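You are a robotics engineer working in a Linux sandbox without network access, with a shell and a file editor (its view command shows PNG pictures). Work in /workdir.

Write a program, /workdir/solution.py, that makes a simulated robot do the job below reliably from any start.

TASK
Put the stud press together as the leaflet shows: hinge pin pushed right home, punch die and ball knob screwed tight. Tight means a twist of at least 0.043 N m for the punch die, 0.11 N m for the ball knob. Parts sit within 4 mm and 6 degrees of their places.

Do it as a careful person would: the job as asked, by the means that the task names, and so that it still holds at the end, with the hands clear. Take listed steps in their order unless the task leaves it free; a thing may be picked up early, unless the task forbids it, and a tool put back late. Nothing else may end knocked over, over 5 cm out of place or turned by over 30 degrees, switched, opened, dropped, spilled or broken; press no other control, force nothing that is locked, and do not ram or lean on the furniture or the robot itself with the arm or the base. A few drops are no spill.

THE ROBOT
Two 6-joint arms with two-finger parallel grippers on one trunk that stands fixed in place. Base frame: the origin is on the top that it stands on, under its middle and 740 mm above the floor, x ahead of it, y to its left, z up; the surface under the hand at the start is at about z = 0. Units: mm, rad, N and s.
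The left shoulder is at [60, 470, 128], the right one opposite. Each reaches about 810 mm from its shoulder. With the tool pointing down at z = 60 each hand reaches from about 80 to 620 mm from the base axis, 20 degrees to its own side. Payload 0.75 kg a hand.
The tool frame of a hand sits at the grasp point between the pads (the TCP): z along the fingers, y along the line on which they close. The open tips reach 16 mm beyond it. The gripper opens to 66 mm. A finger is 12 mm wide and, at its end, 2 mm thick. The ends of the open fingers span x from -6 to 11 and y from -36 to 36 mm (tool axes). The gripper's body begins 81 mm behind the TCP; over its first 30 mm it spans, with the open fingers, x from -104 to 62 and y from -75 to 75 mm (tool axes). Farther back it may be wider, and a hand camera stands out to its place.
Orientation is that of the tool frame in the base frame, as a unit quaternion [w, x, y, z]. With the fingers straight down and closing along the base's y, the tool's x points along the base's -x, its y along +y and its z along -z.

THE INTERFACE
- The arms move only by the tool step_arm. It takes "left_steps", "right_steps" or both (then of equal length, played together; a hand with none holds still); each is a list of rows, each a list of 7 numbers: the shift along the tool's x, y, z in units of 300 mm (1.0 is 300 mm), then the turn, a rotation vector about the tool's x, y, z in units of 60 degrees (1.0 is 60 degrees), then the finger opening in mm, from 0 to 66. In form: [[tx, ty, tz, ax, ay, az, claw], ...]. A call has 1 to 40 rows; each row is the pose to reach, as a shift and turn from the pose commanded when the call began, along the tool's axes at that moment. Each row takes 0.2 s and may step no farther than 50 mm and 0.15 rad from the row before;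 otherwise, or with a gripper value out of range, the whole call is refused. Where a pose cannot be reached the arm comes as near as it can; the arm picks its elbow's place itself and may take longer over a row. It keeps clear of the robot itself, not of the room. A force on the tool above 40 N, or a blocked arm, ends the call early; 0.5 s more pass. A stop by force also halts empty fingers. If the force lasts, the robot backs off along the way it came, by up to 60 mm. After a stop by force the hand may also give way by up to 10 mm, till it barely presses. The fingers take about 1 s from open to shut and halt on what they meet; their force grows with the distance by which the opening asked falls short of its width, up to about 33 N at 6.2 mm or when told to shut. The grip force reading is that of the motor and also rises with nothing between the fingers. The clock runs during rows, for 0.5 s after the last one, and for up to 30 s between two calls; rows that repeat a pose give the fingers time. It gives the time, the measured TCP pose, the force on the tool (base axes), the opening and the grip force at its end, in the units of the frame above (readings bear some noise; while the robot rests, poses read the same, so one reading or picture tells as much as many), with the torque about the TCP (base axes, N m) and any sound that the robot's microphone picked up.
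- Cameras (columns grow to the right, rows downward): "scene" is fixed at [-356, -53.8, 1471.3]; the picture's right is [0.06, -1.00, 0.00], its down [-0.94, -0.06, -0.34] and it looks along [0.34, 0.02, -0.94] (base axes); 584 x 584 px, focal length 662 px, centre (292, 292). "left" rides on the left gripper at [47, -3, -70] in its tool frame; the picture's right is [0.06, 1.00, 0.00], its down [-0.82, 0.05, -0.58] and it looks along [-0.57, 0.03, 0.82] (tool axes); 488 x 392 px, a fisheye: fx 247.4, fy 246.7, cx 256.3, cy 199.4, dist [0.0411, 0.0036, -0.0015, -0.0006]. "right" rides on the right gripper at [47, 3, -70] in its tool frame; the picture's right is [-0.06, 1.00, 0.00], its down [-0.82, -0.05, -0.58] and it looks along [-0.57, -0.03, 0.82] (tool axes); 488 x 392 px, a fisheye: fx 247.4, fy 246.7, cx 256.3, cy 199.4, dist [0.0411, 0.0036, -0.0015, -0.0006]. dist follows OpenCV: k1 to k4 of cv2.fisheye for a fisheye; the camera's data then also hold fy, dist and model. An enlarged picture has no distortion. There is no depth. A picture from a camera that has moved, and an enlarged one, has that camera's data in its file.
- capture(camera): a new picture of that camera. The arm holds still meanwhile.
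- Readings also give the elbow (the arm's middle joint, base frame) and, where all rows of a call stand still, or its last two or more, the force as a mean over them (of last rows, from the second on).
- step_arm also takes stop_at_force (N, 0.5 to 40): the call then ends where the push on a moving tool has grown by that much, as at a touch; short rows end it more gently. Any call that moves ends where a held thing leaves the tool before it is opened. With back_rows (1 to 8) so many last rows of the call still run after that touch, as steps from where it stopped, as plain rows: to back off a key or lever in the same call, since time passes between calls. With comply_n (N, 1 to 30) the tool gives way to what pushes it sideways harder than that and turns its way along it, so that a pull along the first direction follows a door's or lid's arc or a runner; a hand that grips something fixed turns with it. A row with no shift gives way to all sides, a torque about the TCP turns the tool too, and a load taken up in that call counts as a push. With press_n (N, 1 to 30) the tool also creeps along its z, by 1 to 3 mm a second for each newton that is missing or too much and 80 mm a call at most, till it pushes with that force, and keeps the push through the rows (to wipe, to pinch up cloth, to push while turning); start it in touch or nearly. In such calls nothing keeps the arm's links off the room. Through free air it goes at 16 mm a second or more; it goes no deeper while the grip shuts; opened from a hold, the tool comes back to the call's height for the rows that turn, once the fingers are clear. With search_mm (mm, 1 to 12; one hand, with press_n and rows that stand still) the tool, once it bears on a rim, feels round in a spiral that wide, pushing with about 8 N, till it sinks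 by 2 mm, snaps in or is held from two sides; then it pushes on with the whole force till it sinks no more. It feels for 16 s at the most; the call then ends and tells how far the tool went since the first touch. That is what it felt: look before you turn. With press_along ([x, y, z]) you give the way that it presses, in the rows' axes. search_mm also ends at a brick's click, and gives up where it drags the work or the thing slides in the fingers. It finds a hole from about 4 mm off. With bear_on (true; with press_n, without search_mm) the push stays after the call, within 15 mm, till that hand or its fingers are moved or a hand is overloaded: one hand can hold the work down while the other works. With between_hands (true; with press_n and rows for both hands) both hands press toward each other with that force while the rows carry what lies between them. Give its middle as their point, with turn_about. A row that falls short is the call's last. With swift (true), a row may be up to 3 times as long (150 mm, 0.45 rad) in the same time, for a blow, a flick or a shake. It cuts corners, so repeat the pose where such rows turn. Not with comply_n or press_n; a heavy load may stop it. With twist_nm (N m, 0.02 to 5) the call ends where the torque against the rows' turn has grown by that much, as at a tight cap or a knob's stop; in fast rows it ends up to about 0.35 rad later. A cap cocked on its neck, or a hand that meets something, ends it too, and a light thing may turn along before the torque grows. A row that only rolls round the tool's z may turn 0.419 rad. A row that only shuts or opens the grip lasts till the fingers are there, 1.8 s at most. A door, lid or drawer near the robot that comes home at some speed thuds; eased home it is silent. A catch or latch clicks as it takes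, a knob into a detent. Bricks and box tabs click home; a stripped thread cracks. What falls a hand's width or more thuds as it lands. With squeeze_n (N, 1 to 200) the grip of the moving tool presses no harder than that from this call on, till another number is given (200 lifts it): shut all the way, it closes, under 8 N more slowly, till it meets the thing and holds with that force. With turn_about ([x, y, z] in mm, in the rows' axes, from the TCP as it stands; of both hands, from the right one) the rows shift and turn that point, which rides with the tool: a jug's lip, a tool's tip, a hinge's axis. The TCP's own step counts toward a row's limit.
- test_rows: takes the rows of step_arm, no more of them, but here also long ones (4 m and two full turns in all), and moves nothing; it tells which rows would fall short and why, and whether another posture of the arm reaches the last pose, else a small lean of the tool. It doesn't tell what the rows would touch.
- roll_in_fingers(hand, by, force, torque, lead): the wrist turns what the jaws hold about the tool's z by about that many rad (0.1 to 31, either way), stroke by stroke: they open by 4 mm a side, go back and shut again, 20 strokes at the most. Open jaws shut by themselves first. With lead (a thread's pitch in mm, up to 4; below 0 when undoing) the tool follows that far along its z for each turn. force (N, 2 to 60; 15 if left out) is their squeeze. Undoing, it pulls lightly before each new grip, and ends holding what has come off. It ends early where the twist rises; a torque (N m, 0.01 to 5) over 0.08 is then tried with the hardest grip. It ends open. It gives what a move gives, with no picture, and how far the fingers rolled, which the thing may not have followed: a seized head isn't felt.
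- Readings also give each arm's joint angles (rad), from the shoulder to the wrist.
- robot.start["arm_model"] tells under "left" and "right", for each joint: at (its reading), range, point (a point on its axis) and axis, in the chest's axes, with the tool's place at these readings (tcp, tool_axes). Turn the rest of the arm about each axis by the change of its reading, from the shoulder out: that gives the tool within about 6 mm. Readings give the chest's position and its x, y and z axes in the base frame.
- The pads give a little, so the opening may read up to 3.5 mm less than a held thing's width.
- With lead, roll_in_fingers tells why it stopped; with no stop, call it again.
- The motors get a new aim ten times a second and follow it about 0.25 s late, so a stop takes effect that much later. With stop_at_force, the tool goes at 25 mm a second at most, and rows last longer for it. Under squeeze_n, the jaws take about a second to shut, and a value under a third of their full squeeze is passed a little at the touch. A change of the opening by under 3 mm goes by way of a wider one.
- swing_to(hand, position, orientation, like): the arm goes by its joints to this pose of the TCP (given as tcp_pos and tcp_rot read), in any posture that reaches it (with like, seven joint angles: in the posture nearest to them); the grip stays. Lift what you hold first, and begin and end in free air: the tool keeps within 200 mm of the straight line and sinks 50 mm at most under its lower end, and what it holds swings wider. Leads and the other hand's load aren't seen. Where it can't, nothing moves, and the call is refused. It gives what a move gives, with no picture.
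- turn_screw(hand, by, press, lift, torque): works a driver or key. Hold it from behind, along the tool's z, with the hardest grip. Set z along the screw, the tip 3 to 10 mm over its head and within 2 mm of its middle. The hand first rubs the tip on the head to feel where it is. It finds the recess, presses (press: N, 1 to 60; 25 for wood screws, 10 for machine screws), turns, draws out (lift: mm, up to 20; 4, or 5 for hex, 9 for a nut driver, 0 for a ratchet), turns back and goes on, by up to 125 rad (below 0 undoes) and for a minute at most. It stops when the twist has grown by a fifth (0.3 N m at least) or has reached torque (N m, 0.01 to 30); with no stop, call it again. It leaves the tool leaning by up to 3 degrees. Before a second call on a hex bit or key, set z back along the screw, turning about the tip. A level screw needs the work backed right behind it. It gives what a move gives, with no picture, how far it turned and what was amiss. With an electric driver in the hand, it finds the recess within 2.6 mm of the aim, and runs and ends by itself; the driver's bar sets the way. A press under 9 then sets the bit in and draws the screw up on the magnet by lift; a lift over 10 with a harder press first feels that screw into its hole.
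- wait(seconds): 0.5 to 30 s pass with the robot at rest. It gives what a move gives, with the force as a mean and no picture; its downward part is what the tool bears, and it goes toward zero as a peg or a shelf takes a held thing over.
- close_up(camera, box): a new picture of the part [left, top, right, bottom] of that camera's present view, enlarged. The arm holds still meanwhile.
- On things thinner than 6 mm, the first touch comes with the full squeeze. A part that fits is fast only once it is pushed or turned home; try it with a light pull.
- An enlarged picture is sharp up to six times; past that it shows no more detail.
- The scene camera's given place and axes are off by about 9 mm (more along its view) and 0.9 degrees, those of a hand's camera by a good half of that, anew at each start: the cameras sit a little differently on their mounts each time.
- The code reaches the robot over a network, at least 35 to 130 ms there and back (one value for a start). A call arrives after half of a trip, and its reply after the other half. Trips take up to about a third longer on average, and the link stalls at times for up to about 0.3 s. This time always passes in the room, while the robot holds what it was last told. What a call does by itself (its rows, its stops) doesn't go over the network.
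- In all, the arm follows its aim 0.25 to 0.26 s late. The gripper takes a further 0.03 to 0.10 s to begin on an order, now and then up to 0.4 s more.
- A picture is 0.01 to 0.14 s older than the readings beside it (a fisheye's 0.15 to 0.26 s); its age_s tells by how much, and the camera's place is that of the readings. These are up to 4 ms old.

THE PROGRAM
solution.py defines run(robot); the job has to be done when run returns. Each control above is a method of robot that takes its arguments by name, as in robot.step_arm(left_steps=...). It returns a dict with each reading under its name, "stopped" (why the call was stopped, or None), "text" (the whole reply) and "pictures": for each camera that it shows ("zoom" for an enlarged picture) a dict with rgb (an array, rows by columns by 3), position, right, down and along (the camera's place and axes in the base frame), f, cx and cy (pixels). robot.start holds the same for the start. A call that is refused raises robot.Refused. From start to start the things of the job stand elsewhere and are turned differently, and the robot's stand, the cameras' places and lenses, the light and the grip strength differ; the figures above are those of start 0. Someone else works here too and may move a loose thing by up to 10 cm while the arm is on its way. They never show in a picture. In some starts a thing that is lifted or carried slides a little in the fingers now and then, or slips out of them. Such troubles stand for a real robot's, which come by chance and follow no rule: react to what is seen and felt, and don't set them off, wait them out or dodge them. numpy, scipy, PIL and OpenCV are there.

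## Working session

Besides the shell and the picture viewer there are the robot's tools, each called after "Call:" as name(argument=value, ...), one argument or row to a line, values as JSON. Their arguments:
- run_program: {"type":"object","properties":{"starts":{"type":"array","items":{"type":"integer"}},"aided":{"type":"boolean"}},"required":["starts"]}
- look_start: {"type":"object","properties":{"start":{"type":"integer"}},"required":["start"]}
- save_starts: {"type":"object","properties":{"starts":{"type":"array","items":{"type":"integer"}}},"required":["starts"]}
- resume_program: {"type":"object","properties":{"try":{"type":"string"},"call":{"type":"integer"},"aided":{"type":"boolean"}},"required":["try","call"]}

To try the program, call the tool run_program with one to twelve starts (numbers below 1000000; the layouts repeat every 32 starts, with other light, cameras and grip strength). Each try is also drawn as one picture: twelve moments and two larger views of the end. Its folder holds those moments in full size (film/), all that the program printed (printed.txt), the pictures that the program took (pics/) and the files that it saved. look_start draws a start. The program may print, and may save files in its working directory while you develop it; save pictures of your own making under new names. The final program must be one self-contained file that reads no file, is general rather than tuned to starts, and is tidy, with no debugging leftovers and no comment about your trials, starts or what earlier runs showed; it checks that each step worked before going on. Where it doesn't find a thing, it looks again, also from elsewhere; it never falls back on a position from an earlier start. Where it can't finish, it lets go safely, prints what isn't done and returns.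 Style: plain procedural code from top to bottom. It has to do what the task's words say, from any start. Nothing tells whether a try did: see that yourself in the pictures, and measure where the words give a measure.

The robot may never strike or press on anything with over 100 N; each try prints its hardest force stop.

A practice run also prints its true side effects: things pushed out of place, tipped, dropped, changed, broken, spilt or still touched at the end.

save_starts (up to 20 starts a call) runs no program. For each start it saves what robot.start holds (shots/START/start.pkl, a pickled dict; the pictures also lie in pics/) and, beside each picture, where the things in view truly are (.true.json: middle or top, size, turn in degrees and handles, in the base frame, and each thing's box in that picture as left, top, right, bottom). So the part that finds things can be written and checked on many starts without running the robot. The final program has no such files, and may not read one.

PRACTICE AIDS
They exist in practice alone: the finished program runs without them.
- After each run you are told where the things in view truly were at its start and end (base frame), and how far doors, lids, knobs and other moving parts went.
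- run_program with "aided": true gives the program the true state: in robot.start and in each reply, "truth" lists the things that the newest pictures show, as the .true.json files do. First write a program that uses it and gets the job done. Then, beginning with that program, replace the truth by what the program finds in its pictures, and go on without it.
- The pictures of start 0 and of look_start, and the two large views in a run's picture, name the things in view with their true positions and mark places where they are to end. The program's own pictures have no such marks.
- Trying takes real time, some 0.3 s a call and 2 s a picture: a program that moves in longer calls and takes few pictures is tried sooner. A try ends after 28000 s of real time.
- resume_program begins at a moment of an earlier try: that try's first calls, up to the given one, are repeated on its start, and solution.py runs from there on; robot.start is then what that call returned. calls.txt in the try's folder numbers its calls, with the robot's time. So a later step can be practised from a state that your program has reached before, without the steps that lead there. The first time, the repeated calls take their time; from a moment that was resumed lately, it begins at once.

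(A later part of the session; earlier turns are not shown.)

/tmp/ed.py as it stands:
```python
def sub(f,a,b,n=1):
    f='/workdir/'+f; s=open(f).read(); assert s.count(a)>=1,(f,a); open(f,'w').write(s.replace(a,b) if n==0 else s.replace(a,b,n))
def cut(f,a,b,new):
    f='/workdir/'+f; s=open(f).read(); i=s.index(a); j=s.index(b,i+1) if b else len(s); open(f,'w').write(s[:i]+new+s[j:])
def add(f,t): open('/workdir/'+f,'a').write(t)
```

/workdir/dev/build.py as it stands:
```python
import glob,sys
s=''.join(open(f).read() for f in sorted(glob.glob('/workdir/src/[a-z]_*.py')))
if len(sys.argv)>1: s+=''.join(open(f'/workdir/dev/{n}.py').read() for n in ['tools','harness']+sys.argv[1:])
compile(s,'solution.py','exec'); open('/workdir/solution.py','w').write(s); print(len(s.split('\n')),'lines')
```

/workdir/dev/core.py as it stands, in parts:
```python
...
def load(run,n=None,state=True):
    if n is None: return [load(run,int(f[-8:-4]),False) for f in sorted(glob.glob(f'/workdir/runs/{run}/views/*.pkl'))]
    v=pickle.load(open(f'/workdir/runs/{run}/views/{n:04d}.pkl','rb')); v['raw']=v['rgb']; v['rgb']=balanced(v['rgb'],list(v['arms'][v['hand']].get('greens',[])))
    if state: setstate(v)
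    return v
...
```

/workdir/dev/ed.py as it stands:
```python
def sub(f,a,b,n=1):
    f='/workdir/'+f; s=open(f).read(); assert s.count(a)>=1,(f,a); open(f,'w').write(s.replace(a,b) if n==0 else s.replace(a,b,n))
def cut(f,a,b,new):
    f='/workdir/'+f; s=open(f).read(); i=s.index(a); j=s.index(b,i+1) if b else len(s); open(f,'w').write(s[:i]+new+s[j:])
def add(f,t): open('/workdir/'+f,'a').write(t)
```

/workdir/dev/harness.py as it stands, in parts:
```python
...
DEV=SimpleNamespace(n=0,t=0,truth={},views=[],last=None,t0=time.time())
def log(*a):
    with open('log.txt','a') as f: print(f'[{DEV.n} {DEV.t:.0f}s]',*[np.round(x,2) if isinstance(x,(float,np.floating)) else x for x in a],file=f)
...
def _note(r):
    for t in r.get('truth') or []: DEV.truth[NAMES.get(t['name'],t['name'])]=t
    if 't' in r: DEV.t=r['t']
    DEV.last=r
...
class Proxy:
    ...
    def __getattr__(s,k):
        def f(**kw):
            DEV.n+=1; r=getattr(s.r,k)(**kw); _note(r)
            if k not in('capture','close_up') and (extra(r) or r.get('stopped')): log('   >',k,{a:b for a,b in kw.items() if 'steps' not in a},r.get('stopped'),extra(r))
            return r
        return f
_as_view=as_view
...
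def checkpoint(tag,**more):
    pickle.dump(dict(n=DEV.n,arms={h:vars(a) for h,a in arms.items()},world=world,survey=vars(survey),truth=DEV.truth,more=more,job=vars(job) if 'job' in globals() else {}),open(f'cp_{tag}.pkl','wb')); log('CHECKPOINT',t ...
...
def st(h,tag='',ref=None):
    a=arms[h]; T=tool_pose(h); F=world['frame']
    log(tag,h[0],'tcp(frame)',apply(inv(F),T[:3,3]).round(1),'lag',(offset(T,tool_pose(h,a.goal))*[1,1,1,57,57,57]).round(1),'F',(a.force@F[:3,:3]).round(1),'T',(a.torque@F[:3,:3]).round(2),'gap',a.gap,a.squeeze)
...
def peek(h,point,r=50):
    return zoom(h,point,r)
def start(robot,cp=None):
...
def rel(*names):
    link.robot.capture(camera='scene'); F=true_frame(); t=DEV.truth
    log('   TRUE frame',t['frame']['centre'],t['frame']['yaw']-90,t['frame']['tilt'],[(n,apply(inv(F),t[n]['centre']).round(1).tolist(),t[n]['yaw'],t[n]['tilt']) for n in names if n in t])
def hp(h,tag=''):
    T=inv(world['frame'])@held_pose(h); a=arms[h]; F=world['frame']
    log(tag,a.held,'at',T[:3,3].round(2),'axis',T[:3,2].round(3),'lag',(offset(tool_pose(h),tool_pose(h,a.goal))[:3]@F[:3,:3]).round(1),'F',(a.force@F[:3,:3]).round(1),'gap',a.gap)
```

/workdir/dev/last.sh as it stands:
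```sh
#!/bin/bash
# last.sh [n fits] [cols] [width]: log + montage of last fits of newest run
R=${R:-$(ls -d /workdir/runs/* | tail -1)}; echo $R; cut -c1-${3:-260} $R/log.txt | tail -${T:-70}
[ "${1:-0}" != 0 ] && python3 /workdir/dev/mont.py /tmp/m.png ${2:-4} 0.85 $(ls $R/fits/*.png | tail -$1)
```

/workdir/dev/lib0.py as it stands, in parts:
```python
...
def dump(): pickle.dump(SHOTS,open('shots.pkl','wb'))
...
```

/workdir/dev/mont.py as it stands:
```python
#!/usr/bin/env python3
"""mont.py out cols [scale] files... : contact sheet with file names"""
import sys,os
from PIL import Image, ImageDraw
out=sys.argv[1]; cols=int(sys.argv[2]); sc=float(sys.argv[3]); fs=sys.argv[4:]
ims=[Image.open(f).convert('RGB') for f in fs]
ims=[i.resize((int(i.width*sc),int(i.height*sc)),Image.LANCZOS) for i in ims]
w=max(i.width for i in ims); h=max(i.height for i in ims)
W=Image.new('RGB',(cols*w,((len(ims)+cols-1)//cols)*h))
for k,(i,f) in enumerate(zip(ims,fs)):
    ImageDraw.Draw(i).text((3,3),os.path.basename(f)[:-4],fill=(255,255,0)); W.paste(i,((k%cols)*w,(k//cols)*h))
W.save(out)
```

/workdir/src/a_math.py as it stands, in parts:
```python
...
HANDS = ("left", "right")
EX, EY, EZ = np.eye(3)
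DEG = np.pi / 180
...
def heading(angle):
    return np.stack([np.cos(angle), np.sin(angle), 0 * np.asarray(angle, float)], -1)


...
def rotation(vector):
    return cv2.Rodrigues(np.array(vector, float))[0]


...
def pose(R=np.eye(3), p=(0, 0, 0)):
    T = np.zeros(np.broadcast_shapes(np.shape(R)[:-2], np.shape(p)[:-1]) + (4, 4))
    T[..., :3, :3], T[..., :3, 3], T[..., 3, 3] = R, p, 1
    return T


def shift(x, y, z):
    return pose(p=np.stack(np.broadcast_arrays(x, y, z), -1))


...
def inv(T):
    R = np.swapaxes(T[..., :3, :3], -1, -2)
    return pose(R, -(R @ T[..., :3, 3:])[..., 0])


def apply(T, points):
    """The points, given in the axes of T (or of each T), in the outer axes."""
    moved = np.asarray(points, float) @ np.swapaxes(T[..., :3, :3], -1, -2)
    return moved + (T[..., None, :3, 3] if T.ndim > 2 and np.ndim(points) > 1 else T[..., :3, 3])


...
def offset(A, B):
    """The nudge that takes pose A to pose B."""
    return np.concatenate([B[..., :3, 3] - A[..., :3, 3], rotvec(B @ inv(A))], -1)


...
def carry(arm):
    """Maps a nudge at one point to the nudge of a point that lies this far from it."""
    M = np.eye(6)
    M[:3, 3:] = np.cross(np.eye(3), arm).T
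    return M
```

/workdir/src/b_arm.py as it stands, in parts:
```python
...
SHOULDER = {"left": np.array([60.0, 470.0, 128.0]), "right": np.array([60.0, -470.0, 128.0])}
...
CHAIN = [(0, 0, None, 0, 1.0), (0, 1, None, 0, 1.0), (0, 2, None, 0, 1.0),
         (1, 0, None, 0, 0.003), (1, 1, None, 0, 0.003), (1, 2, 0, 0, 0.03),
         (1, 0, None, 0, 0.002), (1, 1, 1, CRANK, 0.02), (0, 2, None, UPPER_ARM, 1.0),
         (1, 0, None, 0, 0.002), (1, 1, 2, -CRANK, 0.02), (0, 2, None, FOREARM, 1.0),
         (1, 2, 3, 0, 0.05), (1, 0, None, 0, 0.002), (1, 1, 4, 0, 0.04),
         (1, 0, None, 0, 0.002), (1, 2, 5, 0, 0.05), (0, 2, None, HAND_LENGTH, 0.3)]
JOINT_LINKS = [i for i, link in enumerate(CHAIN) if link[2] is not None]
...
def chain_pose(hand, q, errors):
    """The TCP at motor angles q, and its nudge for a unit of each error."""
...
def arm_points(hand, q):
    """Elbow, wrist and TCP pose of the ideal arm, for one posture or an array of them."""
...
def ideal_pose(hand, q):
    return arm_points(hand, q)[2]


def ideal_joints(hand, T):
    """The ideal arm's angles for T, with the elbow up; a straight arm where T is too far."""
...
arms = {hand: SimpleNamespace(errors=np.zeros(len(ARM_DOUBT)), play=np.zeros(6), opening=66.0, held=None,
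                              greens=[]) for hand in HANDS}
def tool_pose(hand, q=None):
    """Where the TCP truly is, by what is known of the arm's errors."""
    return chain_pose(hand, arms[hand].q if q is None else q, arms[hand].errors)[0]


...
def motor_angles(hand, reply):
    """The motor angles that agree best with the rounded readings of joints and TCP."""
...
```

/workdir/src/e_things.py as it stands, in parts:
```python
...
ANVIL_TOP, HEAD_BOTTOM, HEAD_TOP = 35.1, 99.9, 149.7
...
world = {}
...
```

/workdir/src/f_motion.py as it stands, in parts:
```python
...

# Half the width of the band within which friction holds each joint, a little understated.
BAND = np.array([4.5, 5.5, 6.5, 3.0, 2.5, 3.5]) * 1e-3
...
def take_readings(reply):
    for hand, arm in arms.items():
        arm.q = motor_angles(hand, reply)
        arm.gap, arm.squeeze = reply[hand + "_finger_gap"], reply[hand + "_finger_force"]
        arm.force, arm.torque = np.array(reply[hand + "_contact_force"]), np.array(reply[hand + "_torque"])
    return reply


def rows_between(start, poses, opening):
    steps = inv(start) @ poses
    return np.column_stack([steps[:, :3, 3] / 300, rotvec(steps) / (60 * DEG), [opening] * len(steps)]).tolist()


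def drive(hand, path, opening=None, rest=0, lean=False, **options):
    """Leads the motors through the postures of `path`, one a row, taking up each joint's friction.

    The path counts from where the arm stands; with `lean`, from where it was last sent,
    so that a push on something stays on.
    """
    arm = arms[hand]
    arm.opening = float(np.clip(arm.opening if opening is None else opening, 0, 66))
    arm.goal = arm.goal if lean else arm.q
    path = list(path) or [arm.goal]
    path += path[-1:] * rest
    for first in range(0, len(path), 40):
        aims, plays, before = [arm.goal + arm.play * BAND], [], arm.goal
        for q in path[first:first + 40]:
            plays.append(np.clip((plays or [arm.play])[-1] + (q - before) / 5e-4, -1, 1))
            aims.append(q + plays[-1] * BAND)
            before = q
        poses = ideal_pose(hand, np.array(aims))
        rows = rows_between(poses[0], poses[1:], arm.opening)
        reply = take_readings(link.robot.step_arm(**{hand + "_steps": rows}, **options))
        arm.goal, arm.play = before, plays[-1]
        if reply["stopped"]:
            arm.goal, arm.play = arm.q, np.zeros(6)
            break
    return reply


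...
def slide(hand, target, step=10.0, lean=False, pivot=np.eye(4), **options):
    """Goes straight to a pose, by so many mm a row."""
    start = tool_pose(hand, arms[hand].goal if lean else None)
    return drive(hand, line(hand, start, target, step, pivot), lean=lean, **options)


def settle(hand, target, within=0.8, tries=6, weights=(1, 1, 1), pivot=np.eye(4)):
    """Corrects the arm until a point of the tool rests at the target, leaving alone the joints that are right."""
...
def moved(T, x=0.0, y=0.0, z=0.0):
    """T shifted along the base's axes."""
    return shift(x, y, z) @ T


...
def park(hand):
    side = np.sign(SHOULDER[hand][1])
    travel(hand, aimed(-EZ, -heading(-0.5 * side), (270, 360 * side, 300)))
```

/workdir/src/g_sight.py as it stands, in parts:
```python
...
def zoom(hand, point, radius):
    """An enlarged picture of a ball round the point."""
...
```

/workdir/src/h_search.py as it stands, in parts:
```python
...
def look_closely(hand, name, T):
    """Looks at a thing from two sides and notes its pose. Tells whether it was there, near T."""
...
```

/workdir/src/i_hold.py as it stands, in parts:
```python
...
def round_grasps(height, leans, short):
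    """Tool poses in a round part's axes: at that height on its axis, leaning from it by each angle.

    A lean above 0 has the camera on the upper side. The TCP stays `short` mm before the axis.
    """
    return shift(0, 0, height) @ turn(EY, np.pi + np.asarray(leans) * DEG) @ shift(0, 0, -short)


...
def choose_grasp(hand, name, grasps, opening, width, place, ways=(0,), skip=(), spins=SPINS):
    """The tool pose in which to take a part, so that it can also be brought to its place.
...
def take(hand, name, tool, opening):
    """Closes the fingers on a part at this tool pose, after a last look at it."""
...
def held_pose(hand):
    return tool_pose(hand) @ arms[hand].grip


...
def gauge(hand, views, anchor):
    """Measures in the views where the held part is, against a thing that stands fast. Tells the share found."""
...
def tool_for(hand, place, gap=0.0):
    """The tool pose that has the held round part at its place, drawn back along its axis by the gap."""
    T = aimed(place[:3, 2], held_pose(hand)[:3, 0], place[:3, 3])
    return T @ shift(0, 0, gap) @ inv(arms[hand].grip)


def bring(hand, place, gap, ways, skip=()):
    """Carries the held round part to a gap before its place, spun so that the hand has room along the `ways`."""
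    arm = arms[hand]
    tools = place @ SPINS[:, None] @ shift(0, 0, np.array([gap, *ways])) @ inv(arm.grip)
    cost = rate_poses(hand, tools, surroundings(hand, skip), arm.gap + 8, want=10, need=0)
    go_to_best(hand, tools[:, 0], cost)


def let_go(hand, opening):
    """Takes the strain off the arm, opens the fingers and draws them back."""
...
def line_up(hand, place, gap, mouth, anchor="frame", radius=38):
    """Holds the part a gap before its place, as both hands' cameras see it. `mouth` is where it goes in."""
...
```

```bash
cd /workdir; cat > dev/fr3.py <<'E'
exec(open('/workdir/dev/core.py').read())
np.set_printoptions(precision=2,linewidth=200)
def grav(h,q):
    T,r=chain_pose(h,q,np.zeros(len(CHAIN))); r=r[:,JOINT_LINKS]
    e,w,_=arm_points(h,q); out=[]
    for p,last in ((e,2),(w,4),(T[:3,3],6)):
        J=(carry(p-T[:3,3])@r)[2].copy(); J[last:]=0; out.append(-J/1000)
    return np.array(out),r
S=np.array([1,-1,1,1,-1,1.]); ALL=[]
for run in ('024_start12','025_start3'):
    D=np.load(f'/workdir/runs/{run}/fr.npy')
    for hi,h in enumerate(HANDS):
        d=D[D[:,0]==hi]; n=len(d)//7; d=d.reshape(n,7,-1)
        lag=(d[...,2:8]-d[...,8:14])*1e3
        G=np.array([grav(h,r[0,8:14])[0] for r in d]); u=lag*S
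        hi_=u[:,[1,5,6]].mean(1); lo_=u[:,[2,3,4]].mean(1); half=(hi_-lo_)/2; mid=(hi_+lo_)/2
        print(run,h,' half mean',half.mean(0),'sd',half.std(0))
        print('   by step',(u-mid[:,None]).mean(0).T.round(1).tolist()); print('   scatter',u[:,[2,3,4]].std(1,ddof=1).mean(0))
        g=G[:,0]*0.7+G[:,1]*1.2+G[:,2]*0.5
        print('   ',[(np.linalg.lstsq(A,half[:,j],rcond=None)[0].round(1).tolist(),round((A@np.linalg.lstsq(A,half[:,j],rcond=None)[0]-half[:,j]).std(),1)) for j in range(6) for A in [np.column_stack([np.ones(n),np.abs(g[:,j])])]])
        # how the wrench follows from the lags
        X,Y,X3=[],[],[]
        for r,l in zip(d,lag):
            J=grav(h,r[0,8:14])[1]*np.array([1e-3]*3+[1]*3)[:,None]; Ji=np.linalg.inv(J.T)
            for x,a in zip(r,l-l.mean(0)):
                X.append(Ji*a*1e-3); Y.append(x[14:20]-r[:,14:20].mean(0)); X3.append(np.linalg.pinv(J[:3].T)*a*1e-3)
        X,Y,X3=np.array(X),np.array(Y),np.array(X3)
        for nm,A,b in (('F',X[:,:3],Y[:,:3]),('T',X[:,3:],Y[:,3:]),('F3',X3,Y[:,:3])):
            c=np.linalg.lstsq(A.reshape(-1,6),b.ravel(),rcond=None)[0]; print('    ',nm,c,'res',(A@c-b).std().round(2),'of',b.std().round(2))
E
python3 dev/fr3.py
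```

```text
024_start12 left  half mean [5.1  8.22 8.27 3.75 3.18 5.26] sd [0.78 2.04 1.17 1.17 0.81 1.65]
   by step [[5.6, 4.4, -4.4, -5.4, -5.5, 5.7, 5.2], [8.3, 7.6, -8.3, -8.4, -8.0, 9.4, 7.7], [8.9, 7.6, -8.5, -8.2, -8.1, 9.2, 8.1], [3.7, 3.7, -4.4, -3.7, -3.2, 4.0, 3.5], [4.3, 2.9, -3.0, -4.0, -2.5, 3.8, 2.9], [5.9, 4.7, -4.9, -5.8, -5.1, 4.8, 6.3]]
   scatter [1.42 1.73 1.45 1.81 2.06 2.8 ]
    [([5.1, 0.0], np.float64(0.8)), ([2.0, 11.9], np.float64(0.7)), ([5.2, 7.2], np.float64(0.9)), ([2.1, 31.8], np.float64(1.1)), ([3.1, 2.7], np.float64(0.8)), ([5.3, 0.0], np.float64(1.7))]
     F [ -37.86 -100.32 -103.95   -9.9    -9.41  -13.64] res 0.96 of 3.8
     T [ 17.45 -19.06  -0.7  -10.3    5.46  -7.28] res 0.05 of 0.09
     F3 [ -63.24  -51.52 -241.88  -73.2    92.75    0.  ] res 1.76 of 3.8
024_start12 right  half mean [4.91 8.79 8.36 3.03 3.54 4.5 ] sd [0.75 2.26 0.88 1.1  0.88 1.36]
   by step [[4.7, 5.0, -4.3, -5.4, -5.0, 4.9, 4.7], [8.9, 7.8, -9.5, -8.6, -8.2, 9.4, 9.1], [9.2, 8.3, -9.3, -7.6, -8.2, 8.6, 8.2], [4.4, 3.1, -3.4, -3.2, -2.6, 2.6, 3.4], [4.1, 2.6, -4.3, -2.8, -3.5, 4.6, 3.4], [4.8, 3.3, -4.9, -3.9, -4.7, 6.4, 3.8]]
   scatter [1.61 1.7  1.96 2.55 2.28 3.16]
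    [([4.9, 0.0], np.float64(0.7)), ([3.1, 10.2], np.float64(0.7)), ([6.5, 4.1], np.float64(0.8)), ([2.2, 18.8], np.float64(1.0)), ([3.2, 10.6], np.float64(0.8)), ([4.5, 0.0], np.float64(1.4))]
     F [-44.32 -99.6  -98.78   2.09   1.77   6.2 ] res 1.05 of 4.11
     T [ 18.58 -13.75  -0.76  -4.78  -0.92  -6.44] res 0.05 of 0.08
     F3 [ -35.18  -29.68 -244.54 -116.67  118.08    0.  ] res 1.88 of 4.11
025_start3 left  half mean [5.21 9.27 9.7  3.38 3.05 5.67] sd [0.78 1.96 1.2  0.8  1.21 1.85]
   by step [[4.8, 5.3, -5.5, -5.1, -5.0, 5.5, 4.9], [8.3, 8.4, -10.0, -9.4, -8.4, 10.1, 9.4], [8.6, 8.9, -10.3, -10.0, -8.8, 10.5, 9.7], [4.3, 3.1, -2.3, -4.1, -3.7, 4.1, 2.9], [3.2, 2.9, -3.8, -3.1, -2.2, 3.5, 2.8], [4.4, 5.0, -7.0, -4.9, -5.1, 6.1, 6.0]]
   scatter [1.29 1.86 1.35 1.78 2.58 3.26]
    [([5.2, 0.0], np.float64(0.8)), ([2.5, 12.5], np.float64(0.9)), ([9.0, 1.5], np.float64(1.2)), ([3.3, 2.1], np.float64(0.8)), ([2.5, 13.2], np.float64(1.2)), ([5.7, 0.0], np.float64(1.8))]
     F [ -45.06  -97.76 -105.26   -1.6     8.67   -5.53] res 1.02 of 4.29
     T [ 17.11 -15.55   2.8   -3.03  -2.18  -5.27] res 0.06 of 0.09
     F3 [   1.26  -31.07 -232.73 -147.36  101.71    0.  ] res 1.99 of 4.29
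025_start3 right  half mean [ 5.7  10.06  8.52  4.22  2.63  3.95] sd [0.7  2.83 1.04 1.03 1.15 1.39]
   by step [[5.8, 5.7, -5.1, -6.5, -5.5, 6.2, 5.2], [9.2, 9.1, -10.9, -9.4, -9.9, 10.8, 10.4], [8.8, 8.0, -9.2, -8.4, -8.0, 8.6, 9.0], [5.1, 4.5, -5.1, -3.8, -3.7, 3.2, 4.9], [2.9, 2.1, -2.6, -2.9, -2.4, 3.4, 2.4], [4.5, 3.7, -4.0, -4.8, -3.1, 4.8, 3.4]]
   scatter [1.75 2.19 2.42 2.24 1.93 2.91]
    [([5.7, 0.0], np.float64(0.7)), ([2.0, 12.8], np.float64(0.9)), ([7.2, 2.7], np.float64(1.0)), ([3.8, 9.5], np.float64(1.0)), ([2.9, -7.1], np.float64(1.1)), ([4.0, 0.0], np.float64(1.4))]
     F [ -45.43 -107.39  -54.8    -7.11   -7.68   -3.62] res 1.85 of 4.83
     T [25.05 -9.05  0.44 -1.62 -3.7  -9.03] res 0.06 of 0.09
     F3 [ -64.41  -64.73 -322.32  -71.59    4.96   -0.  ] res 2.29 of 4.83
```

```bash
cd /workdir
python3 - <<'E'
exec(open('/workdir/dev/ed.py').read())
cut('src/f_motion.py','# Half the width','link = ','')
sub('src/f_motion.py','def rows_between','''def friction_band(hand, q):
    """Half the width of the band within which friction holds each joint; it grows with the weight borne."""
    elbow, wrist, T = arm_points(hand, q)
    elbow, wrist, tool = (np.array([elbow, wrist, T[:3, 3]]) - SHOULDER[hand]) @ heading(q[0]) / 1000
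    outer = 1.2 * wrist + 0.5 * tool
    return np.array([5.0, 2.0 + 12 * abs(0.7 * elbow + outer), 5.5 + 6 * abs(outer - 1.7 * elbow), 3.0, 2.6, 3.8]) / 1000


def rows_between''')
sub('src/f_motion.py','[arm.goal + arm.play * BAND]','[arm.goal + arm.play * friction_band(hand, arm.goal)]')
sub('src/f_motion.py','plays[-1] * BAND','plays[-1] * friction_band(hand, q)')
sub('dev/harness.py',"""            DEV.n+=1; r=getattr(s.r,k)(**kw); _note(r)
""","""            DEV.n+=1; r=getattr(s.r,k)(**kw); _note(r)
            if 'left_tcp_pos' in r:
                with open('moves.pkl','ab') as f: pickle.dump((DEV.n,k,kw,{a:b for a,b in r.items() if a not in('pictures','truth','text')}),f)
""")
E
cat > dev/exp11.py <<'E'
def feed(hand,place,gaps,off=np.zeros(3)):
    arm=arms[hand]; fix=np.zeros(3); axis=place[:3,2]
    for g in gaps:
        target=moved(tool_for(hand,place,g),*off)
        slide(hand,moved(target,*fix),1.5,lean=True)
        miss=offset(held_pose(hand),target@arm.grip)[:3]; hp(hand,f'   gap {g}')
        fix+=0.6*(miss-axis*(miss@axis))
def run(robot):
    start(robot,'/workdir/runs/022_start12/cp_cupline.pkl'); h='left'; arm=arms[h]
    F=world['frame']; place=F@shift(0,0,ANVIL_TOP-15)
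    for mode,o in (('feed',(0,0)),('feed',(1.5,0)),('feed',(0,-1.5)),('press',(0,0)),('search',(2.5,0)),('search',(0,3)),('search',(-2,-2))):
        off=F[:3,:3]@np.array([*o,0]); log('=====',mode,o)
        slide(h,tool_for(h,place,27),3); settle(h,tool_for(h,place,26),1,3,pivot=arm.grip)
        gauge(h,[zoom(s,apply(F,(0,0,47)),38) for s in HANDS],'frame')
        slide(h,moved(tool_for(h,place,19),*off),2); hp(h,'near'); settle(h,moved(tool_for(h,place,18),*off),0.5,4,(1,1,0.3),arm.grip); hp(h,'settled'); rel('cup')
        if mode=='feed': feed(h,place,(15.5,13,10,6,2),off)
        else:
            o=dict(search_mm=5) if mode=='search' else {}
            drive(h,[],rest=8,press_n=5,press_along=(-EZ@tool_pose(h)[:3,:3]).tolist(),**o); hp(h,'pressed')
        rel('cup')
        if not arm.gap>15: break
        slide(h,moved(tool_pose(h),z=max(2,42-held_pose(h)[2,3])),2); hp(h,'out')
E
python3 dev/build.py exp11
```

```text
1817 lines
```

Call:
resume_program(
  try="022_start12",
  call=131,
  aided=true,
)

```text
start 12: the program ran to its end; ended at 450 s after 97 calls; force stops 0; side effects: press lower die is still touched; picture: runs/026_start12/film.png
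truly, at the start (base frame, mm): stud press frame middle [230.0, 49.0, 105.0], turned 88.0 degrees; cup die middle [159.0, 269.0, 46.0], turned -92.0 degrees; return spring middle [156.0, 199.0, 61.0], turned -92.0 degrees; ram middle [2.0, 270.0, 48.0], turned -70.0 degrees; press lever middle [191.0, -204.0, 23.0], turned -67.0 degrees; hinge pin middle [202.0, 157.0, 16.0], turned -75.0 degrees; punch die middle [7.0, 183.0, 15.0], turned 9.0 degrees; ball knob middle [-15.0, -192.0, 16.0], turned 115.0 degrees; die tray middle [172.0, 233.0, 29.0], turned -92.0 degrees; stud press leaflet middle [460.0, 14.0, 133.0], turned -89.0 degrees; lever tray middle [179.0, -198.0, 9.0], turned -85.0 degrees
truly, at the end (base frame, mm): stud press frame middle [195.0, 33.0, 105.0], turned 41.0 degrees; cup die middle [218.0, 7.0, 54.0], turned 71.0 degrees; return spring middle [155.0, 199.0, 61.0], turned -92.0 degrees; ram middle [2.0, 270.0, 48.0], turned -70.0 degrees; press lever middle [191.0, -204.0, 23.0], turned -67.0 degrees; hinge pin middle [201.0, 158.0, 16.0], turned -75.0 degrees; punch die middle [7.0, 183.0, 15.0], turned 9.0 degrees; ball knob middle [-15.0, -192.0, 16.0], turned 115.0 degrees; lever tray middle [179.0, -198.0, 9.0], turned -85.0 degrees; stud press leaflet middle [460.0, 14.0, 133.0], turned -89.0 degrees; die tray middle [170.0, 234.0, 29.0], turned -92.0 degrees
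```

```bash
cd /workdir; T=150 dev/last.sh 0 | grep -v ' fit '
```

```text
/workdir/runs/026_start12
[131 324s] ===== feed (0, 0)
[135 327s] near cup at [ 0.41 -0.28 38.43] axis [ 0. -0.  1.] lag [-0.4  0.4  0.6] F [0.9 0.4 2.3] gap 20.5
[136 328s] settled cup at [-0.12  0.08 37.45] axis [ 0.   -0.01  1.  ] lag [ 0.2 -0.   0.5] F [1.1 0.4 1.3] gap 20.5
[137 328s]    TRUE frame [195.0, 33.0, 105.0] -49.0 0 [('cup', [0.5, -0.4, 52.0], 69.0, 1)]
[138 329s]    gap 15.5 cup at [-1.91 -0.4  34.7 ] axis [ 0.01 -0.01  1.  ] lag [1.5 0.6 0.9] F [-4.6 -0.4  1.3] gap 20.5
[139 330s]    gap 13 cup at [ 0.76  0.33 33.39] axis [0. 0. 1.] lag [ 0.3 -0.1 -0.3] F [-12.   -0.3   1.3] gap 20.5
[140 331s]    gap 10 cup at [ 0.37 -0.36 32.8 ] axis [-0.  0.  1.] lag [ 0.3  0.4 -2.7] F [-9.4  1.2  2.1] gap 20.5
[141 333s]    gap 6 cup at [ 0.15 -0.35 26.08] axis [0.01 0.   1.  ] lag [0.1 0.6 0.1] F [-10.9   0.7   1.5] gap 20.5
[142 334s]    gap 2 cup at [ 0.1  -0.27 23.42] axis [0. 0. 1.] lag [ 0.1  0.7 -1.3] F [-7.8  0.8  1.4] gap 20.5
[143 334s]    TRUE frame [195.0, 33.0, 105.0] -49.0 0 [('cup', [0.5, -0.4, 38.0], 67.0, 0)]
[144 337s] out cup at [-0.46 -0.22 41.67] axis [0. 0. 1.] lag [ 0.7 -0.   0.3] F [-0.3 -0.2 -5. ] gap 20.5
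[144 337s] ===== feed (1.5, 0)
[148 340s] near cup at [ 0.45  0.18 37.06] axis [ 0. -0.  1.] lag [ 1.  -0.1  2. ] F [-0.4  0.5  2.3] gap 20.5
[152 344s] settled cup at [ 2.01  0.   34.59] axis [ 0. -0.  1.] lag [-0.6 -0.2  0.4] F [-0.7  1.8  1.3] gap 20.5
[153 344s]    TRUE frame [195.0, 33.0, 105.0] -49.0 0 [('cup', [1.9, -0.3, 49.0], 67.0, 1)]
[154 345s]    gap 15.5 cup at [ 4.52  0.8  39.65] axis [-0.01  0.    1.  ] lag [-2.6 -1.  -4. ] F [10.4  0.7 -3.4] gap 20.5
[155 346s]    gap 13 cup at [ 3.56  0.86 37.54] axis [-0.01  0.    1.  ] lag [-3.3 -1.4 -4.5] F [12.2  0.1 -3.3] gap 20.5
[156 348s]    gap 10 cup at [ 3.32  0.79 35.17] axis [-0.02  0.    1.  ] lag [-4.2 -1.8 -5.1] F [11.5 -0.1 -2.1] gap 20.5
[157 349s]    gap 6 cup at [ 2.96 -0.85 35.32] axis [-0.02  0.01  1.  ] lag [-4.8 -0.9 -9.2] F [10.   0.4 -0.1] gap 20.5
[158 350s]    gap 2 cup at [ 2.61 -0.79 35.42] axis [-0.03  0.01  1.  ] lag [ -5.1  -0.5 -13.3] F [10.4 -0.2  2.3] gap 20.5
[159 350s]    TRUE frame [195.0, 33.0, 105.0] -49.0 0 [('cup', [2.6, -0.9, 50.0], 71.0, 2)]
[160 352s] out cup at [ 0.42  0.78 35.04] axis [-0.02  0.    1.  ] lag [ 1.8 -1.3  6.9] F [-1.6 -0.9 -3.7] gap 20.5
[160 352s] ===== feed (0, -1.5)
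[167 358s] near cup at [ 1.09 -3.26 40.82] axis [-0.    0.01  1.  ] lag [-1.   1.5 -1.6] F [-7.5  0.2  1.8] gap 20.5
[171 362s] settled cup at [-0.14 -1.9  38.79] axis [0.01 0.   1.  ] lag [ 0.1  0.3 -1. ] F [-7.8  0.  -1.1] gap 20.5
[172 362s]    TRUE frame [195.0, 33.0, 105.0] -49.0 0 [('cup', [0.6, -1.8, 53.0], 70.0, 0)]
[173 364s]    gap 15.5 cup at [-0.31 -1.83 37.14] axis [0. 0. 1.] lag [ 0.2  0.3 -1.5] F [ 1.7 -0.6  2.3] gap 20.5
[174 365s]    gap 13 cup at [-0.65 -1.7  34.69] axis [0. 0. 1.] lag [ 0.7  0.4 -1.6] F [ 0.2 -0.4  2.2] gap 20.5
[175 366s]    gap 10 cup at [ 0.24  0.06 31.29] axis [0. 0. 1.] lag [ 0.2 -1.3 -1.2] F [-9.5 -0.5  0.9] gap 20.5
[176 367s]    gap 6 cup at [-0.33 -0.18 26.3 ] axis [ 0.01 -0.    1.  ] lag [ 0.6 -1.9 -0.2] F [-4.1  2.4  2.3] gap 20.5
[177 368s]    gap 2 cup at [-0.43 -0.37 22.17] axis [ 0.01 -0.    1.  ] lag [ 0.8 -2.5 -0.1] F [-4.5  2.3  2.7] gap 20.5
[178 368s]    TRUE frame [195.0, 33.0, 105.0] -49.0 0 [('cup', [0.5, -0.4, 37.0], 70.0, 1)]
[179 371s] out cup at [-0.25 -2.15 43.07] axis [-0. -0.  1.] lag [ 0.1  1.8 -1.1] F [-0.7  0.3 -6.2] gap 20.5
[179 371s] ===== press (0, 0)
[185 376s] near cup at [-0.89 -1.3  38.91] axis [-0.  0.  1.] lag [0.9 1.2 0.2] F [-8.4  0.8  1. ] gap 20.5
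[189 381s] settled cup at [ 0.2   1.01 37.61] axis [-0.   -0.01  1.  ] lag [-0.1 -1.   0.1] F [-9.  -0.  -0.6] gap 20.5
[190 381s]    TRUE frame [195.0, 33.0, 105.0] -49.0 0 [('cup', [0.4, 1.1, 53.0], 70.0, 1)]
[191 383s] pressed cup at [ 0.72  0.03 32.71] axis [-0. -0.  1.] lag [-0.6  0.8  5. ] F [-4.9  1.3  7.2] gap 20.5
[192 383s]    TRUE frame [195.0, 33.0, 105.0] -49.0 0 [('cup', [1.1, 0.4, 48.0], 70.0, 1)]
[193 385s] out cup at [ 1.    0.98 35.76] axis [-0.01 -0.    1.  ] lag [-0.1 -0.9  6.2] F [ 2.8 -0.7 -4.4] gap 20.5
[193 385s] ===== search (2.5, 0)
[197 389s] near cup at [ 1.84  0.03 38.19] axis [ 0.01 -0.    1.  ] lag [0.4 0.1 0.9] F [-9.8  0.4 -0.2] gap 20.5
[201 393s] settled cup at [ 0.56  0.19 37.45] axis [ 0.01 -0.    1.  ] lag [ 1.6 -0.1  0.5] F [ 3.2 -0.6  0.8] gap 20.5
[202 393s]    TRUE frame [195.0, 33.0, 105.0] -49.0 0 [('cup', [0.5, -0.4, 52.0], 70.0, 1)]
[203 412s]    > step_arm {'press_n': 5, 'press_along': [0.7572448285264312, 0.014154548297884382, 0.6529777319575747], 'search_mm': 5} None ['the left tool went since the first touch: [-0.6, 0.4, -0.1]']
[203 412s] pressed cup at [-0.5  -0.51 20.08] axis [0.01 0.02 1.  ] lag [ 1.6  0.  17.5] F [13.6  1.7  5.4] gap 20.5
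[204 412s]    TRUE frame [195.0, 33.0, 105.0] -49.0 0 [('cup', [0.5, -0.4, 35.0], 72.0, 0)]
[205 415s] out cup at [-5.55 -2.18 36.27] axis [0.01 0.   1.  ] lag [4.8 2.2 5.6] F [ 2.6  0.9 -7.7] gap 20.5
[205 415s] ===== search (0, 3)
[210 420s] near cup at [-0.52 -1.8  42.63] axis [-0.01  0.01  1.  ] lag [ 0.7  4.6 -3.5] F [ 1.  -0.4  1.4] gap 20.5
[214 424s] settled cup at [ 1.1   3.37 37.62] axis [ 0. -0.  1.] lag [-1.1 -0.3  0.5] F [-10.3  -0.3   1.5] gap 20.5
[215 424s]    TRUE frame [195.0, 33.0, 105.0] -49.0 0 [('cup', [2.3, 3.3, 52.0], 71.0, 0)]
[216 433s]    > step_arm {'press_n': 5, 'press_along': [0.7630921284556239, 0.004932104705865991, 0.6462709012730153], 'search_mm': 5} stopped in row 9 (left hand): it sank and bears again, or is held from two sides; the commanded pose is now the measured one 
[216 433s] pressed cup at [-0.1   0.26 20.18] axis [-0.02  0.02  1.  ] lag [0. 0. 0.] F [-1.2  1.2  1.3] gap 20.5
[217 433s]    TRUE frame [195.0, 33.0, 105.0] -49.0 0 [('cup', [-0.3, 0.3, 35.0], 71.0, 2)]
[218 436s] out cup at [-1.11  0.37 39.74] axis [-0.02  0.02  1.  ] lag [ 0.9 -0.1  2.3] F [-0.4  0.1 -4.7] gap 20.5
[218 436s] ===== search (-2, -2)
[222 439s] near cup at [-1.51 -2.3  39.37] axis [ 0.01 -0.    1.  ] lag [-0.7  0.3 -0.3] F [0.5 0.8 2.8] gap 20.5
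[224 441s] settled cup at [-1.6  -2.21 38.15] axis [-0. -0.  1.] lag [-0.2  0.1 -0.4] F [-8.5  1.2  0. ] gap 20.5
[225 441s]    TRUE frame [195.0, 33.0, 105.0] -49.0 0 [('cup', [-1.5, -2.6, 53.0], 71.0, 1)]
[226 447s]    > step_arm {'press_n': 5, 'press_along': [0.7602475596708116, 0.0037450165428321424, 0.6496226773025008], 'search_mm': 5} stopped in row 9 (left hand): it sank and bears again, or is held from two sides; the commanded pose is now the measured one
[226 447s] pressed cup at [ 0.16 -0.18 20.38] axis [0.   0.01 1.  ] lag [0. 0. 0.] F [ 0.7 -0.2 -0.4] gap 20.5
[227 447s]    TRUE frame [195.0, 33.0, 105.0] -49.0 0 [('cup', [0.5, -0.4, 35.0], 71.0, 0)]
[228 450s] out cup at [-0.4  -0.15 39.83] axis [-0.    0.01  1.  ] lag [ 0.6 -0.   2.2] F [-0.3 -0.1 -4.9] gap 20.5
```

```bash
cd /workdir; cat > dev/mv.py <<'E'
exec(open('/workdir/dev/core.py').read())
def moves(run):
    out=[]
    with open(f'/workdir/runs/{run}/moves.pkl','rb') as f:
        while True:
            try: out.append(pickle.load(f))
            except EOFError: return out
def rowpose(r): return pose(rotation(np.array(r[3:6])*60*DEG),np.array(r[:3])*300)
if __name__=='__main__':
    np.set_printoptions(precision=1,linewidth=200)
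    M=moves(sys.argv[1]); h=sys.argv[2]; C=None
    for n,k,kw,r in M:
        q=motor_angles(h,r)
        if C is None or r['stopped'] or 'press_n' in kw: C=ideal_pose(h,q); c0=q; q0=q; print(n,'reset',r['stopped']); continue
        if h+'_steps' not in kw: continue
        C=C@rowpose(kw[h+'_steps'][-1]); c=ideal_joints(h,C)
        if int(sys.argv[3])<=n<=int(sys.argv[4]): print(n,len(kw[h+'_steps']),'dc',' '.join(f'{x:6.1f}' for x in (c-c0)*1e3),' dq',' '.join(f'{x:6.1f}' for x in (q-q0)*1e3),' lag',' '.join(f'{x:6.1f}' for x in (c-q)*1e3))
        c0,q0=c,q
E
python3 dev/mv.py 026_start12 left 131 201
```

```text
132 reset None
135 4 dc  -11.4   37.1   26.3    2.5  -19.1   18.8  dq   -2.2    7.4   13.4    2.3  -20.6    7.2  lag   -9.2   29.8   12.9    0.3    1.5   11.6
136 2 dc   -0.0   -0.0    1.1    1.1   -0.0    0.0  dq   -1.2    0.4    0.2    5.3   -0.3    0.2  lag   -8.0   29.4   13.8   -3.9    1.8   11.4
138 2 dc   11.1    5.2    1.3   -8.4   -1.5    9.1  dq   -0.3    7.4    0.0   -1.8    5.5    1.8  lag    3.4   27.3   15.0  -10.5   -5.2   18.7
139 2 dc    0.2    9.8  -25.5    7.6    7.7    3.3  dq    2.6   11.1  -14.4   -1.2    5.3   12.1  lag    0.9   26.0    4.0   -1.7   -2.8   10.0
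140 3 dc  -11.2    7.2   -2.6    2.2    1.6    7.9  dq   -1.8    2.1   -1.8    1.2    2.0    6.9  lag   -8.5   31.1    3.1   -0.6   -3.2   11.0
141 3 dc   -0.4    9.6   -3.3    2.6    0.7    9.4  dq   -0.6   17.4   -7.0    2.1    1.8    7.2  lag   -8.3   23.2    6.8   -0.2   -4.3   13.2
142 3 dc   -0.4    9.7   -3.6    2.4    0.4    8.8  dq   -0.4    5.9   -1.7    1.7   -0.5    6.9  lag   -8.3   27.0    4.9    0.6   -3.4   15.1
144 10 dc    0.5  -57.2  -14.2    1.5   29.6  -38.5  dq   -0.6  -30.6  -10.4    3.0   26.6  -26.2  lag   -7.2    0.3    1.1   -0.9   -0.3    2.7
145 2 dc    1.4   -6.6   -8.0    1.5    9.7  -10.5  dq   -0.1   -2.9  -13.1    1.9   14.3  -10.8  lag   -5.7   -3.3    6.3   -1.4   -5.0    3.0
148 4 dc   -2.0   41.0   19.1    1.0  -19.8   21.5  dq   -0.4   11.5   11.1    2.0  -19.8   14.3  lag   -7.2   26.1   14.3   -2.3   -5.0   10.1
149 2 dc    0.1   -0.1  -20.1   -5.8   -0.0    0.0  dq    0.2    2.1   -8.8   -4.7    0.2    1.5  lag   -7.4   24.0    3.0   -3.4   -5.3    8.6
150 2 dc   -0.0    0.1   18.4    8.6    8.0   -0.1  dq   -0.3    0.3    6.8    5.0    3.8    0.5  lag   -7.1   23.8   14.6    0.2   -1.0    8.1
151 2 dc   -0.0    0.0    0.0   -7.7  -11.7    0.0  dq   -0.4    2.8   -0.1    1.5   -1.9   -0.2  lag   -6.7   21.0   14.8   -9.0  -10.8    8.4
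152 2 dc   -0.0    0.0    0.0   -2.8   -5.8    2.9  dq    0.3    0.1    0.3   -2.1   -9.1   -0.3  lag   -6.9   21.0   14.5   -9.7   -7.5   11.5
154 1 dc   11.3  -31.8    4.6   -1.9   -3.0   -5.4  dq    4.9   -9.0    0.6   -8.3   -2.7    0.2  lag   -0.5   -1.8   18.5   -3.2   -7.8    5.9
155 3 dc   -2.3   -7.2   22.8   -4.4  -17.3    9.9  dq    0.2  -10.0   24.1   -2.5  -21.6    4.7  lag   -3.0    1.0   17.2   -5.2   -3.5   11.1
156 3 dc   -0.0   -5.7   21.8   -5.6  -19.3    3.9  dq    0.3   -4.3   15.5   -3.0  -16.2    4.2  lag   -3.3   -0.4   23.5   -7.8   -6.6   10.9
157 3 dc   -2.3   -1.9   18.4   -4.9  -17.7    6.1  dq    0.1   -6.9   16.2  -11.7  -13.3    6.9  lag   -5.7    4.6   25.7   -1.0  -11.0   10.1
158 3 dc    5.7   -1.0   17.0   -4.3  -15.8    7.1  dq    1.8  -11.0   20.5   -7.2  -17.4    5.3  lag   -1.7   14.7   22.1    1.9   -9.5   11.9
160 4 dc   -0.1  -10.2  -21.7    7.3   15.7  -19.2  dq    0.0    0.0   -1.6   10.0    8.9   -9.4  lag   -1.9    4.4    2.1   -0.7   -2.8    2.1
161 5 dc  -11.9   -9.8  -24.4    3.8   32.7  -38.8  dq   -5.8   -4.6  -26.2    7.2   30.6  -39.6  lag   -8.0   -0.8    3.8   -4.2   -0.7    2.9
162 2 dc    0.0    0.0    0.0    0.0    0.0    0.0  dq   -0.3   -0.5   -0.4    1.9    0.2    0.0  lag   -7.7   -0.4    4.2   -6.1   -0.9    2.9
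163 2 dc    0.0   -0.0   -0.0   -7.7    0.1    0.0  dq    0.2   -0.2   -0.0    0.0    0.1   -0.0  lag   -7.8   -0.1    4.3  -13.8   -1.0    2.9
164 2 dc    0.0   -0.0   -0.0   -1.6    0.0    0.0  dq    0.1   -0.1   -0.1   -0.0    0.0   -0.0  lag   -8.0   -0.0    4.3  -15.4   -1.0    2.9
167 3 dc    5.1   42.1   -0.6   -5.9   -9.0   15.9  dq    0.3   13.1   -1.3  -15.7   -5.3    8.6  lag   -3.2   29.0    5.0   -5.6   -4.7   10.2
168 2 dc   -0.0    0.1   20.9   15.6   -3.8   -0.1  dq   -0.2    0.6   13.3   10.2   -8.9    0.3  lag   -2.9   28.5   12.6   -0.2    0.4    9.9
169 2 dc    0.0   -0.0  -25.8   -0.1   11.0   -0.0  dq    0.2    2.2  -14.8    3.4   10.2    0.0  lag   -3.1   26.3    1.5   -3.6    1.1    9.9
170 2 dc   -0.1    0.1   18.7   -9.6   -6.7    0.0  dq    0.2    1.3    3.0   -5.1   -4.8    0.0  lag   -3.4   25.1   17.2   -8.2   -0.8    9.8
171 2 dc    0.1   -0.1  -18.3    7.2    9.8  -10.1  dq   -0.2    0.2   -4.7   -0.0    9.0   -5.1  lag   -3.1   24.9    3.6   -0.9    0.0    4.8
173 2 dc    0.9    1.6   21.0   -3.7  -10.9   15.3  dq   -0.0    0.3    4.9   -0.0   -5.3    6.9  lag   -2.2   26.2   19.6   -4.6   -5.6   13.2
174 2 dc    3.5    4.9    0.1    1.2   -2.5    4.5  dq    0.1    3.9    1.9    0.2   -2.2    5.2  lag    1.2   27.3   17.7   -3.6   -6.0   12.4
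175 3 dc    1.0    6.8  -17.9    2.5   -2.2    5.0  dq    3.3    8.8   -4.1    1.8    0.1    4.9  lag   -1.2   25.3    3.9   -2.8   -8.4   12.5
176 3 dc  -12.0    6.3   19.2   -7.2   -6.9    6.1  dq   -1.3    3.0   10.8    0.2  -14.3    3.5  lag  -11.9   28.5   12.2  -10.2   -1.0   15.1
177 3 dc   -1.1    4.2    6.9   -3.4  -12.0    4.0  dq    0.1    9.6   -1.2   -1.5   -1.6    5.4  lag  -13.1   23.1   20.4  -12.2  -11.5   13.7
179 10 dc    0.9  -59.9  -30.4    9.4   36.2  -41.5  dq   -3.7  -33.8  -14.7    2.5   27.8  -27.9  lag   -8.5   -3.0    4.6   -5.3   -3.1    0.2
180 2 dc   14.1   -5.2   -4.7    2.0    9.9   -4.8  dq    4.0   -5.3   -7.1    5.7    8.6   -7.2  lag    1.6   -2.9    7.0   -9.0   -1.7    2.7
181 2 dc   -0.0    0.0    0.0    0.0    1.4   -0.0  dq    1.0   -1.1   -1.4    0.4    0.7   -1.8  lag    0.7   -1.8    8.4   -9.4   -1.0    4.5
182 2 dc   -0.2    0.3   25.8  -12.5  -10.1   15.8  dq    1.6   -2.8   15.4  -13.1   -9.1    9.1  lag   -1.2    1.3   18.8   -8.8   -2.0   11.2
185 4 dc   -9.4   42.8  -17.9    9.5   -5.3    1.8  dq   -3.1   14.5    0.5    2.3   -4.8    7.0  lag   -7.4   29.7    0.4   -1.6   -2.5    6.0
186 2 dc    0.0    0.0   -2.9    7.1   -2.2  -11.9  dq   -0.1    3.6  -10.6   10.5    1.4  -11.0  lag   -7.2   26.1    8.2   -5.0   -6.1    5.1
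187 2 dc   -0.1    0.2   18.8   -8.6    6.3   12.8  dq   -0.4    1.1    7.5   -5.5    3.7    3.8  lag   -6.9   25.1   19.4   -8.1   -3.5   14.1
188 2 dc   10.7   -0.2  -19.7   -1.8   -6.9    4.9  dq    0.6    0.5   -6.0   -4.8   -5.2    5.2  lag    3.2   24.4    5.6   -5.1   -5.2   13.7
189 2 dc    0.0   -0.0    0.0   13.3    8.5  -11.0  dq    1.0   -0.1   -1.6   11.5    4.7    0.0  lag    2.2   24.4    7.2   -3.3   -1.4    2.7
191 reset None
193 5 dc    0.1  -42.2   -8.1    1.2   15.0  -16.2  dq    0.8   -7.2   -0.3    3.7    1.9   -0.4  lag   -0.7  -35.0   -7.9   -2.6   13.1  -15.8
194 4 dc  -10.3  -14.2  -11.9   -8.2   22.5  -23.7  dq   -0.4  -18.7   -1.4   -4.6   15.5  -24.7  lag  -10.6  -30.5  -18.4   -6.2   20.2  -14.8
197 5 dc   -2.3   45.1   -6.5    9.5  -16.9   15.5  dq   -2.6   22.6  -14.1    6.7   -4.8    1.9  lag  -10.3   -8.0  -10.8   -3.4    8.1   -1.2
198 2 dc   -0.0    0.0   -0.0    0.0   -2.9    5.7  dq   -1.0    0.4   -0.5    1.5   -5.7    7.2  lag   -9.3   -8.4  -10.4   -4.8   10.9   -2.6
199 2 dc    0.0    0.0   -1.3   -0.1    8.8  -11.1  dq   -0.1   -0.0   -0.1   -0.2   -0.2    0.1  lag   -9.2   -8.3  -11.6   -4.6   20.0  -13.8
200 2 dc    0.0    0.0   -1.3    1.0    3.8   -3.8  dq   -0.1    0.6   -1.1    0.2    0.4   -0.6  lag   -9.1   -8.9  -11.8   -3.8   23.4  -17.0
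201 2 dc   12.1   -0.3   18.7   -9.8    3.5    0.0  dq    1.6    0.5    3.1   -1.5    9.2   -6.6  lag    1.4   -9.7    3.7  -12.1   17.7  -10.4
203 reset None
216 reset stopped in row 9 (left hand): it sank and bears again, or is held from two sides; the commanded pose is now the measured one
226 reset stopped in row 9 (left hand): it sank and bears again, or is held from two sides; the commanded pose is now the measured one
```

```bash
cd /workdir
python3 - <<'E'
exec(open('/workdir/dev/ed.py').read())
sub('src/f_motion.py','''    arm.goal = arm.goal if lean else arm.q
''','''    if not lean:
        arm.play = np.clip(arm.play + 0.6 * (arm.goal - arm.q) / friction_band(hand, arm.q), -1, 1)
        arm.goal = arm.q
''')
sub('src/f_motion.py','5.5 + 6 * abs','4.8 + 6 * abs')
sub('src/f_motion.py','''        if reply["stopped"]:
            arm.goal, arm.play = arm.q, np.zeros(6)
            break''','''        if reply["stopped"] or "press_n" in options:
            arm.goal, arm.play = arm.q, np.zeros(6)
            break''')
sub('src/f_motion.py','''        arm.q = motor_angles(hand, reply)
''','''        arm.q = motor_angles(hand, reply)
        arm.goal = getattr(arm, "goal", arm.q)
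''')
add('src/i_hold.py','''

def gap_left(hand, place):
    """How far the held part is from its place, along the place's axis."""
    return apply(inv(place), held_pose(hand)[:3, 3])[2]


def feel_in(hand, place, force=5, width=5):
    """Presses the held part toward its place and feels round for the hole."""
    along = -place[:3, 2] @ tool_pose(hand)[:3, :3]
    drive(hand, [], rest=8, press_n=force, press_along=along.tolist(), search_mm=width)
''')
E
cat > dev/exp12.py <<'E'
def run(robot):
    start(robot,'/workdir/runs/022_start12/cp_cupline.pkl'); h='left'; arm=arms[h]
    F=world['frame']; place=F@shift(0,0,ANVIL_TOP-15)
    slide(h,tool_for(h,place,7),2); hp(h,'fed')
    if gap_left(h,place)>11: slide(h,tool_for(h,place,17),2); feel_in(h,place); hp(h,'felt')
    slide(h,tool_for(h,place,0),2); hp(h,'down'); let_go(h,36); rel('cup'); world['cup']=place
    park('right'); checkpoint('cup')
    place=F@shift(0,0,HEAD_TOP)
    log(look_closely(h,'spring',world['spring']))
    tool,c=choose_grasp(h,'spring',round_grasps(23,[-30,-45,30,45],9),36,22,place,(0,15)); log(c,(inv(world['spring'])@tool)[:3,2])
    take(h,'spring',tool,36); st(h,'took')
    slide(h,moved(tool_pose(h),z=30),5); rel('spring')
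    bring(h,place,18,[0]); hp(h,'brought')
    line_up(h,place,6,place[:3,3]); hp(h,'lined'); rel('spring'); checkpoint('springline')
    slide(h,tool_for(h,place,-1.5),2); hp(h,'down'); rel('spring'); peek('right',place[:3,3]+15*EZ,40)
    let_go(h,40); rel('spring'); peek('right',place[:3,3]+15*EZ,40); park('right'); checkpoint('spring')
    place=F@shift(0,0,HEAD_TOP+29.6-87.7)
    log(look_closely(h,'ram',world['ram']))
    tool,c=choose_grasp(h,'ram',round_grasps(91.7,[-30,-45,30,45],9),44,27,place,(0,45,95),['spring']); log(c,(inv(world['ram'])@tool)[:3,2])
    take(h,'ram',tool,44); st(h,'took')
    slide(h,moved(tool_pose(h),z=30),5); rel('ram')
    bring(h,place,110,[95,45,0],['spring']); hp(h,'brought')
    line_up(h,place,94,apply(F,(0,0,HEAD_TOP+29.6)),radius=55); hp(h,'lined'); rel('ram','spring'); checkpoint('ramline')
E
python3 dev/build.py exp12
```

```text
1832 lines
```

Call:
resume_program(
  try="022_start12",
  call=131,
  aided=true,
)

```text
start 12: the program ran to its end; ended at 444 s after 83 calls; force stops 0; side effects: press ram is still touched; picture: runs/027_start12/film.png
truly, at the start (base frame, mm): stud press frame middle [230.0, 49.0, 105.0], turned 88.0 degrees; cup die middle [159.0, 269.0, 46.0], turned -92.0 degrees; return spring middle [156.0, 199.0, 61.0], turned -92.0 degrees; ram middle [2.0, 270.0, 48.0], turned -70.0 degrees; press lever middle [191.0, -204.0, 23.0], turned -67.0 degrees; hinge pin middle [202.0, 157.0, 16.0], turned -75.0 degrees; punch die middle [7.0, 183.0, 15.0], turned 9.0 degrees; ball knob middle [-15.0, -192.0, 16.0], turned 115.0 degrees; die tray middle [172.0, 233.0, 29.0], turned -92.0 degrees; stud press leaflet middle [460.0, 14.0, 133.0], turned -89.0 degrees; lever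 tray middle [179.0, -198.0, 9.0], turned -85.0 degrees
truly, at the end (base frame, mm): stud press frame middle [195.0, 33.0, 105.0], turned 41.0 degrees; cup die middle [218.0, 6.0, 35.0], turned 69.0 degrees; return spring middle [218.0, 9.0, 165.0], turned 6.0 degrees; ram middle [218.0, 7.0, 231.0], turned 67.0 degrees; press lever middle [191.0, -204.0, 23.0], turned -67.0 degrees; hinge pin middle [201.0, 158.0, 16.0], turned -75.0 degrees; punch die middle [7.0, 183.0, 15.0], turned 9.0 degrees; ball knob middle [-15.0, -192.0, 16.0], turned 115.0 degrees; lever tray middle [179.0, -198.0, 9.0], turned -85.0 degrees; stud press leaflet middle [460.0, 14.0, 133.0], turned -89.0 degrees; die tray middle [171.0, 234.0, 29.0], turned -92.0 degrees
```

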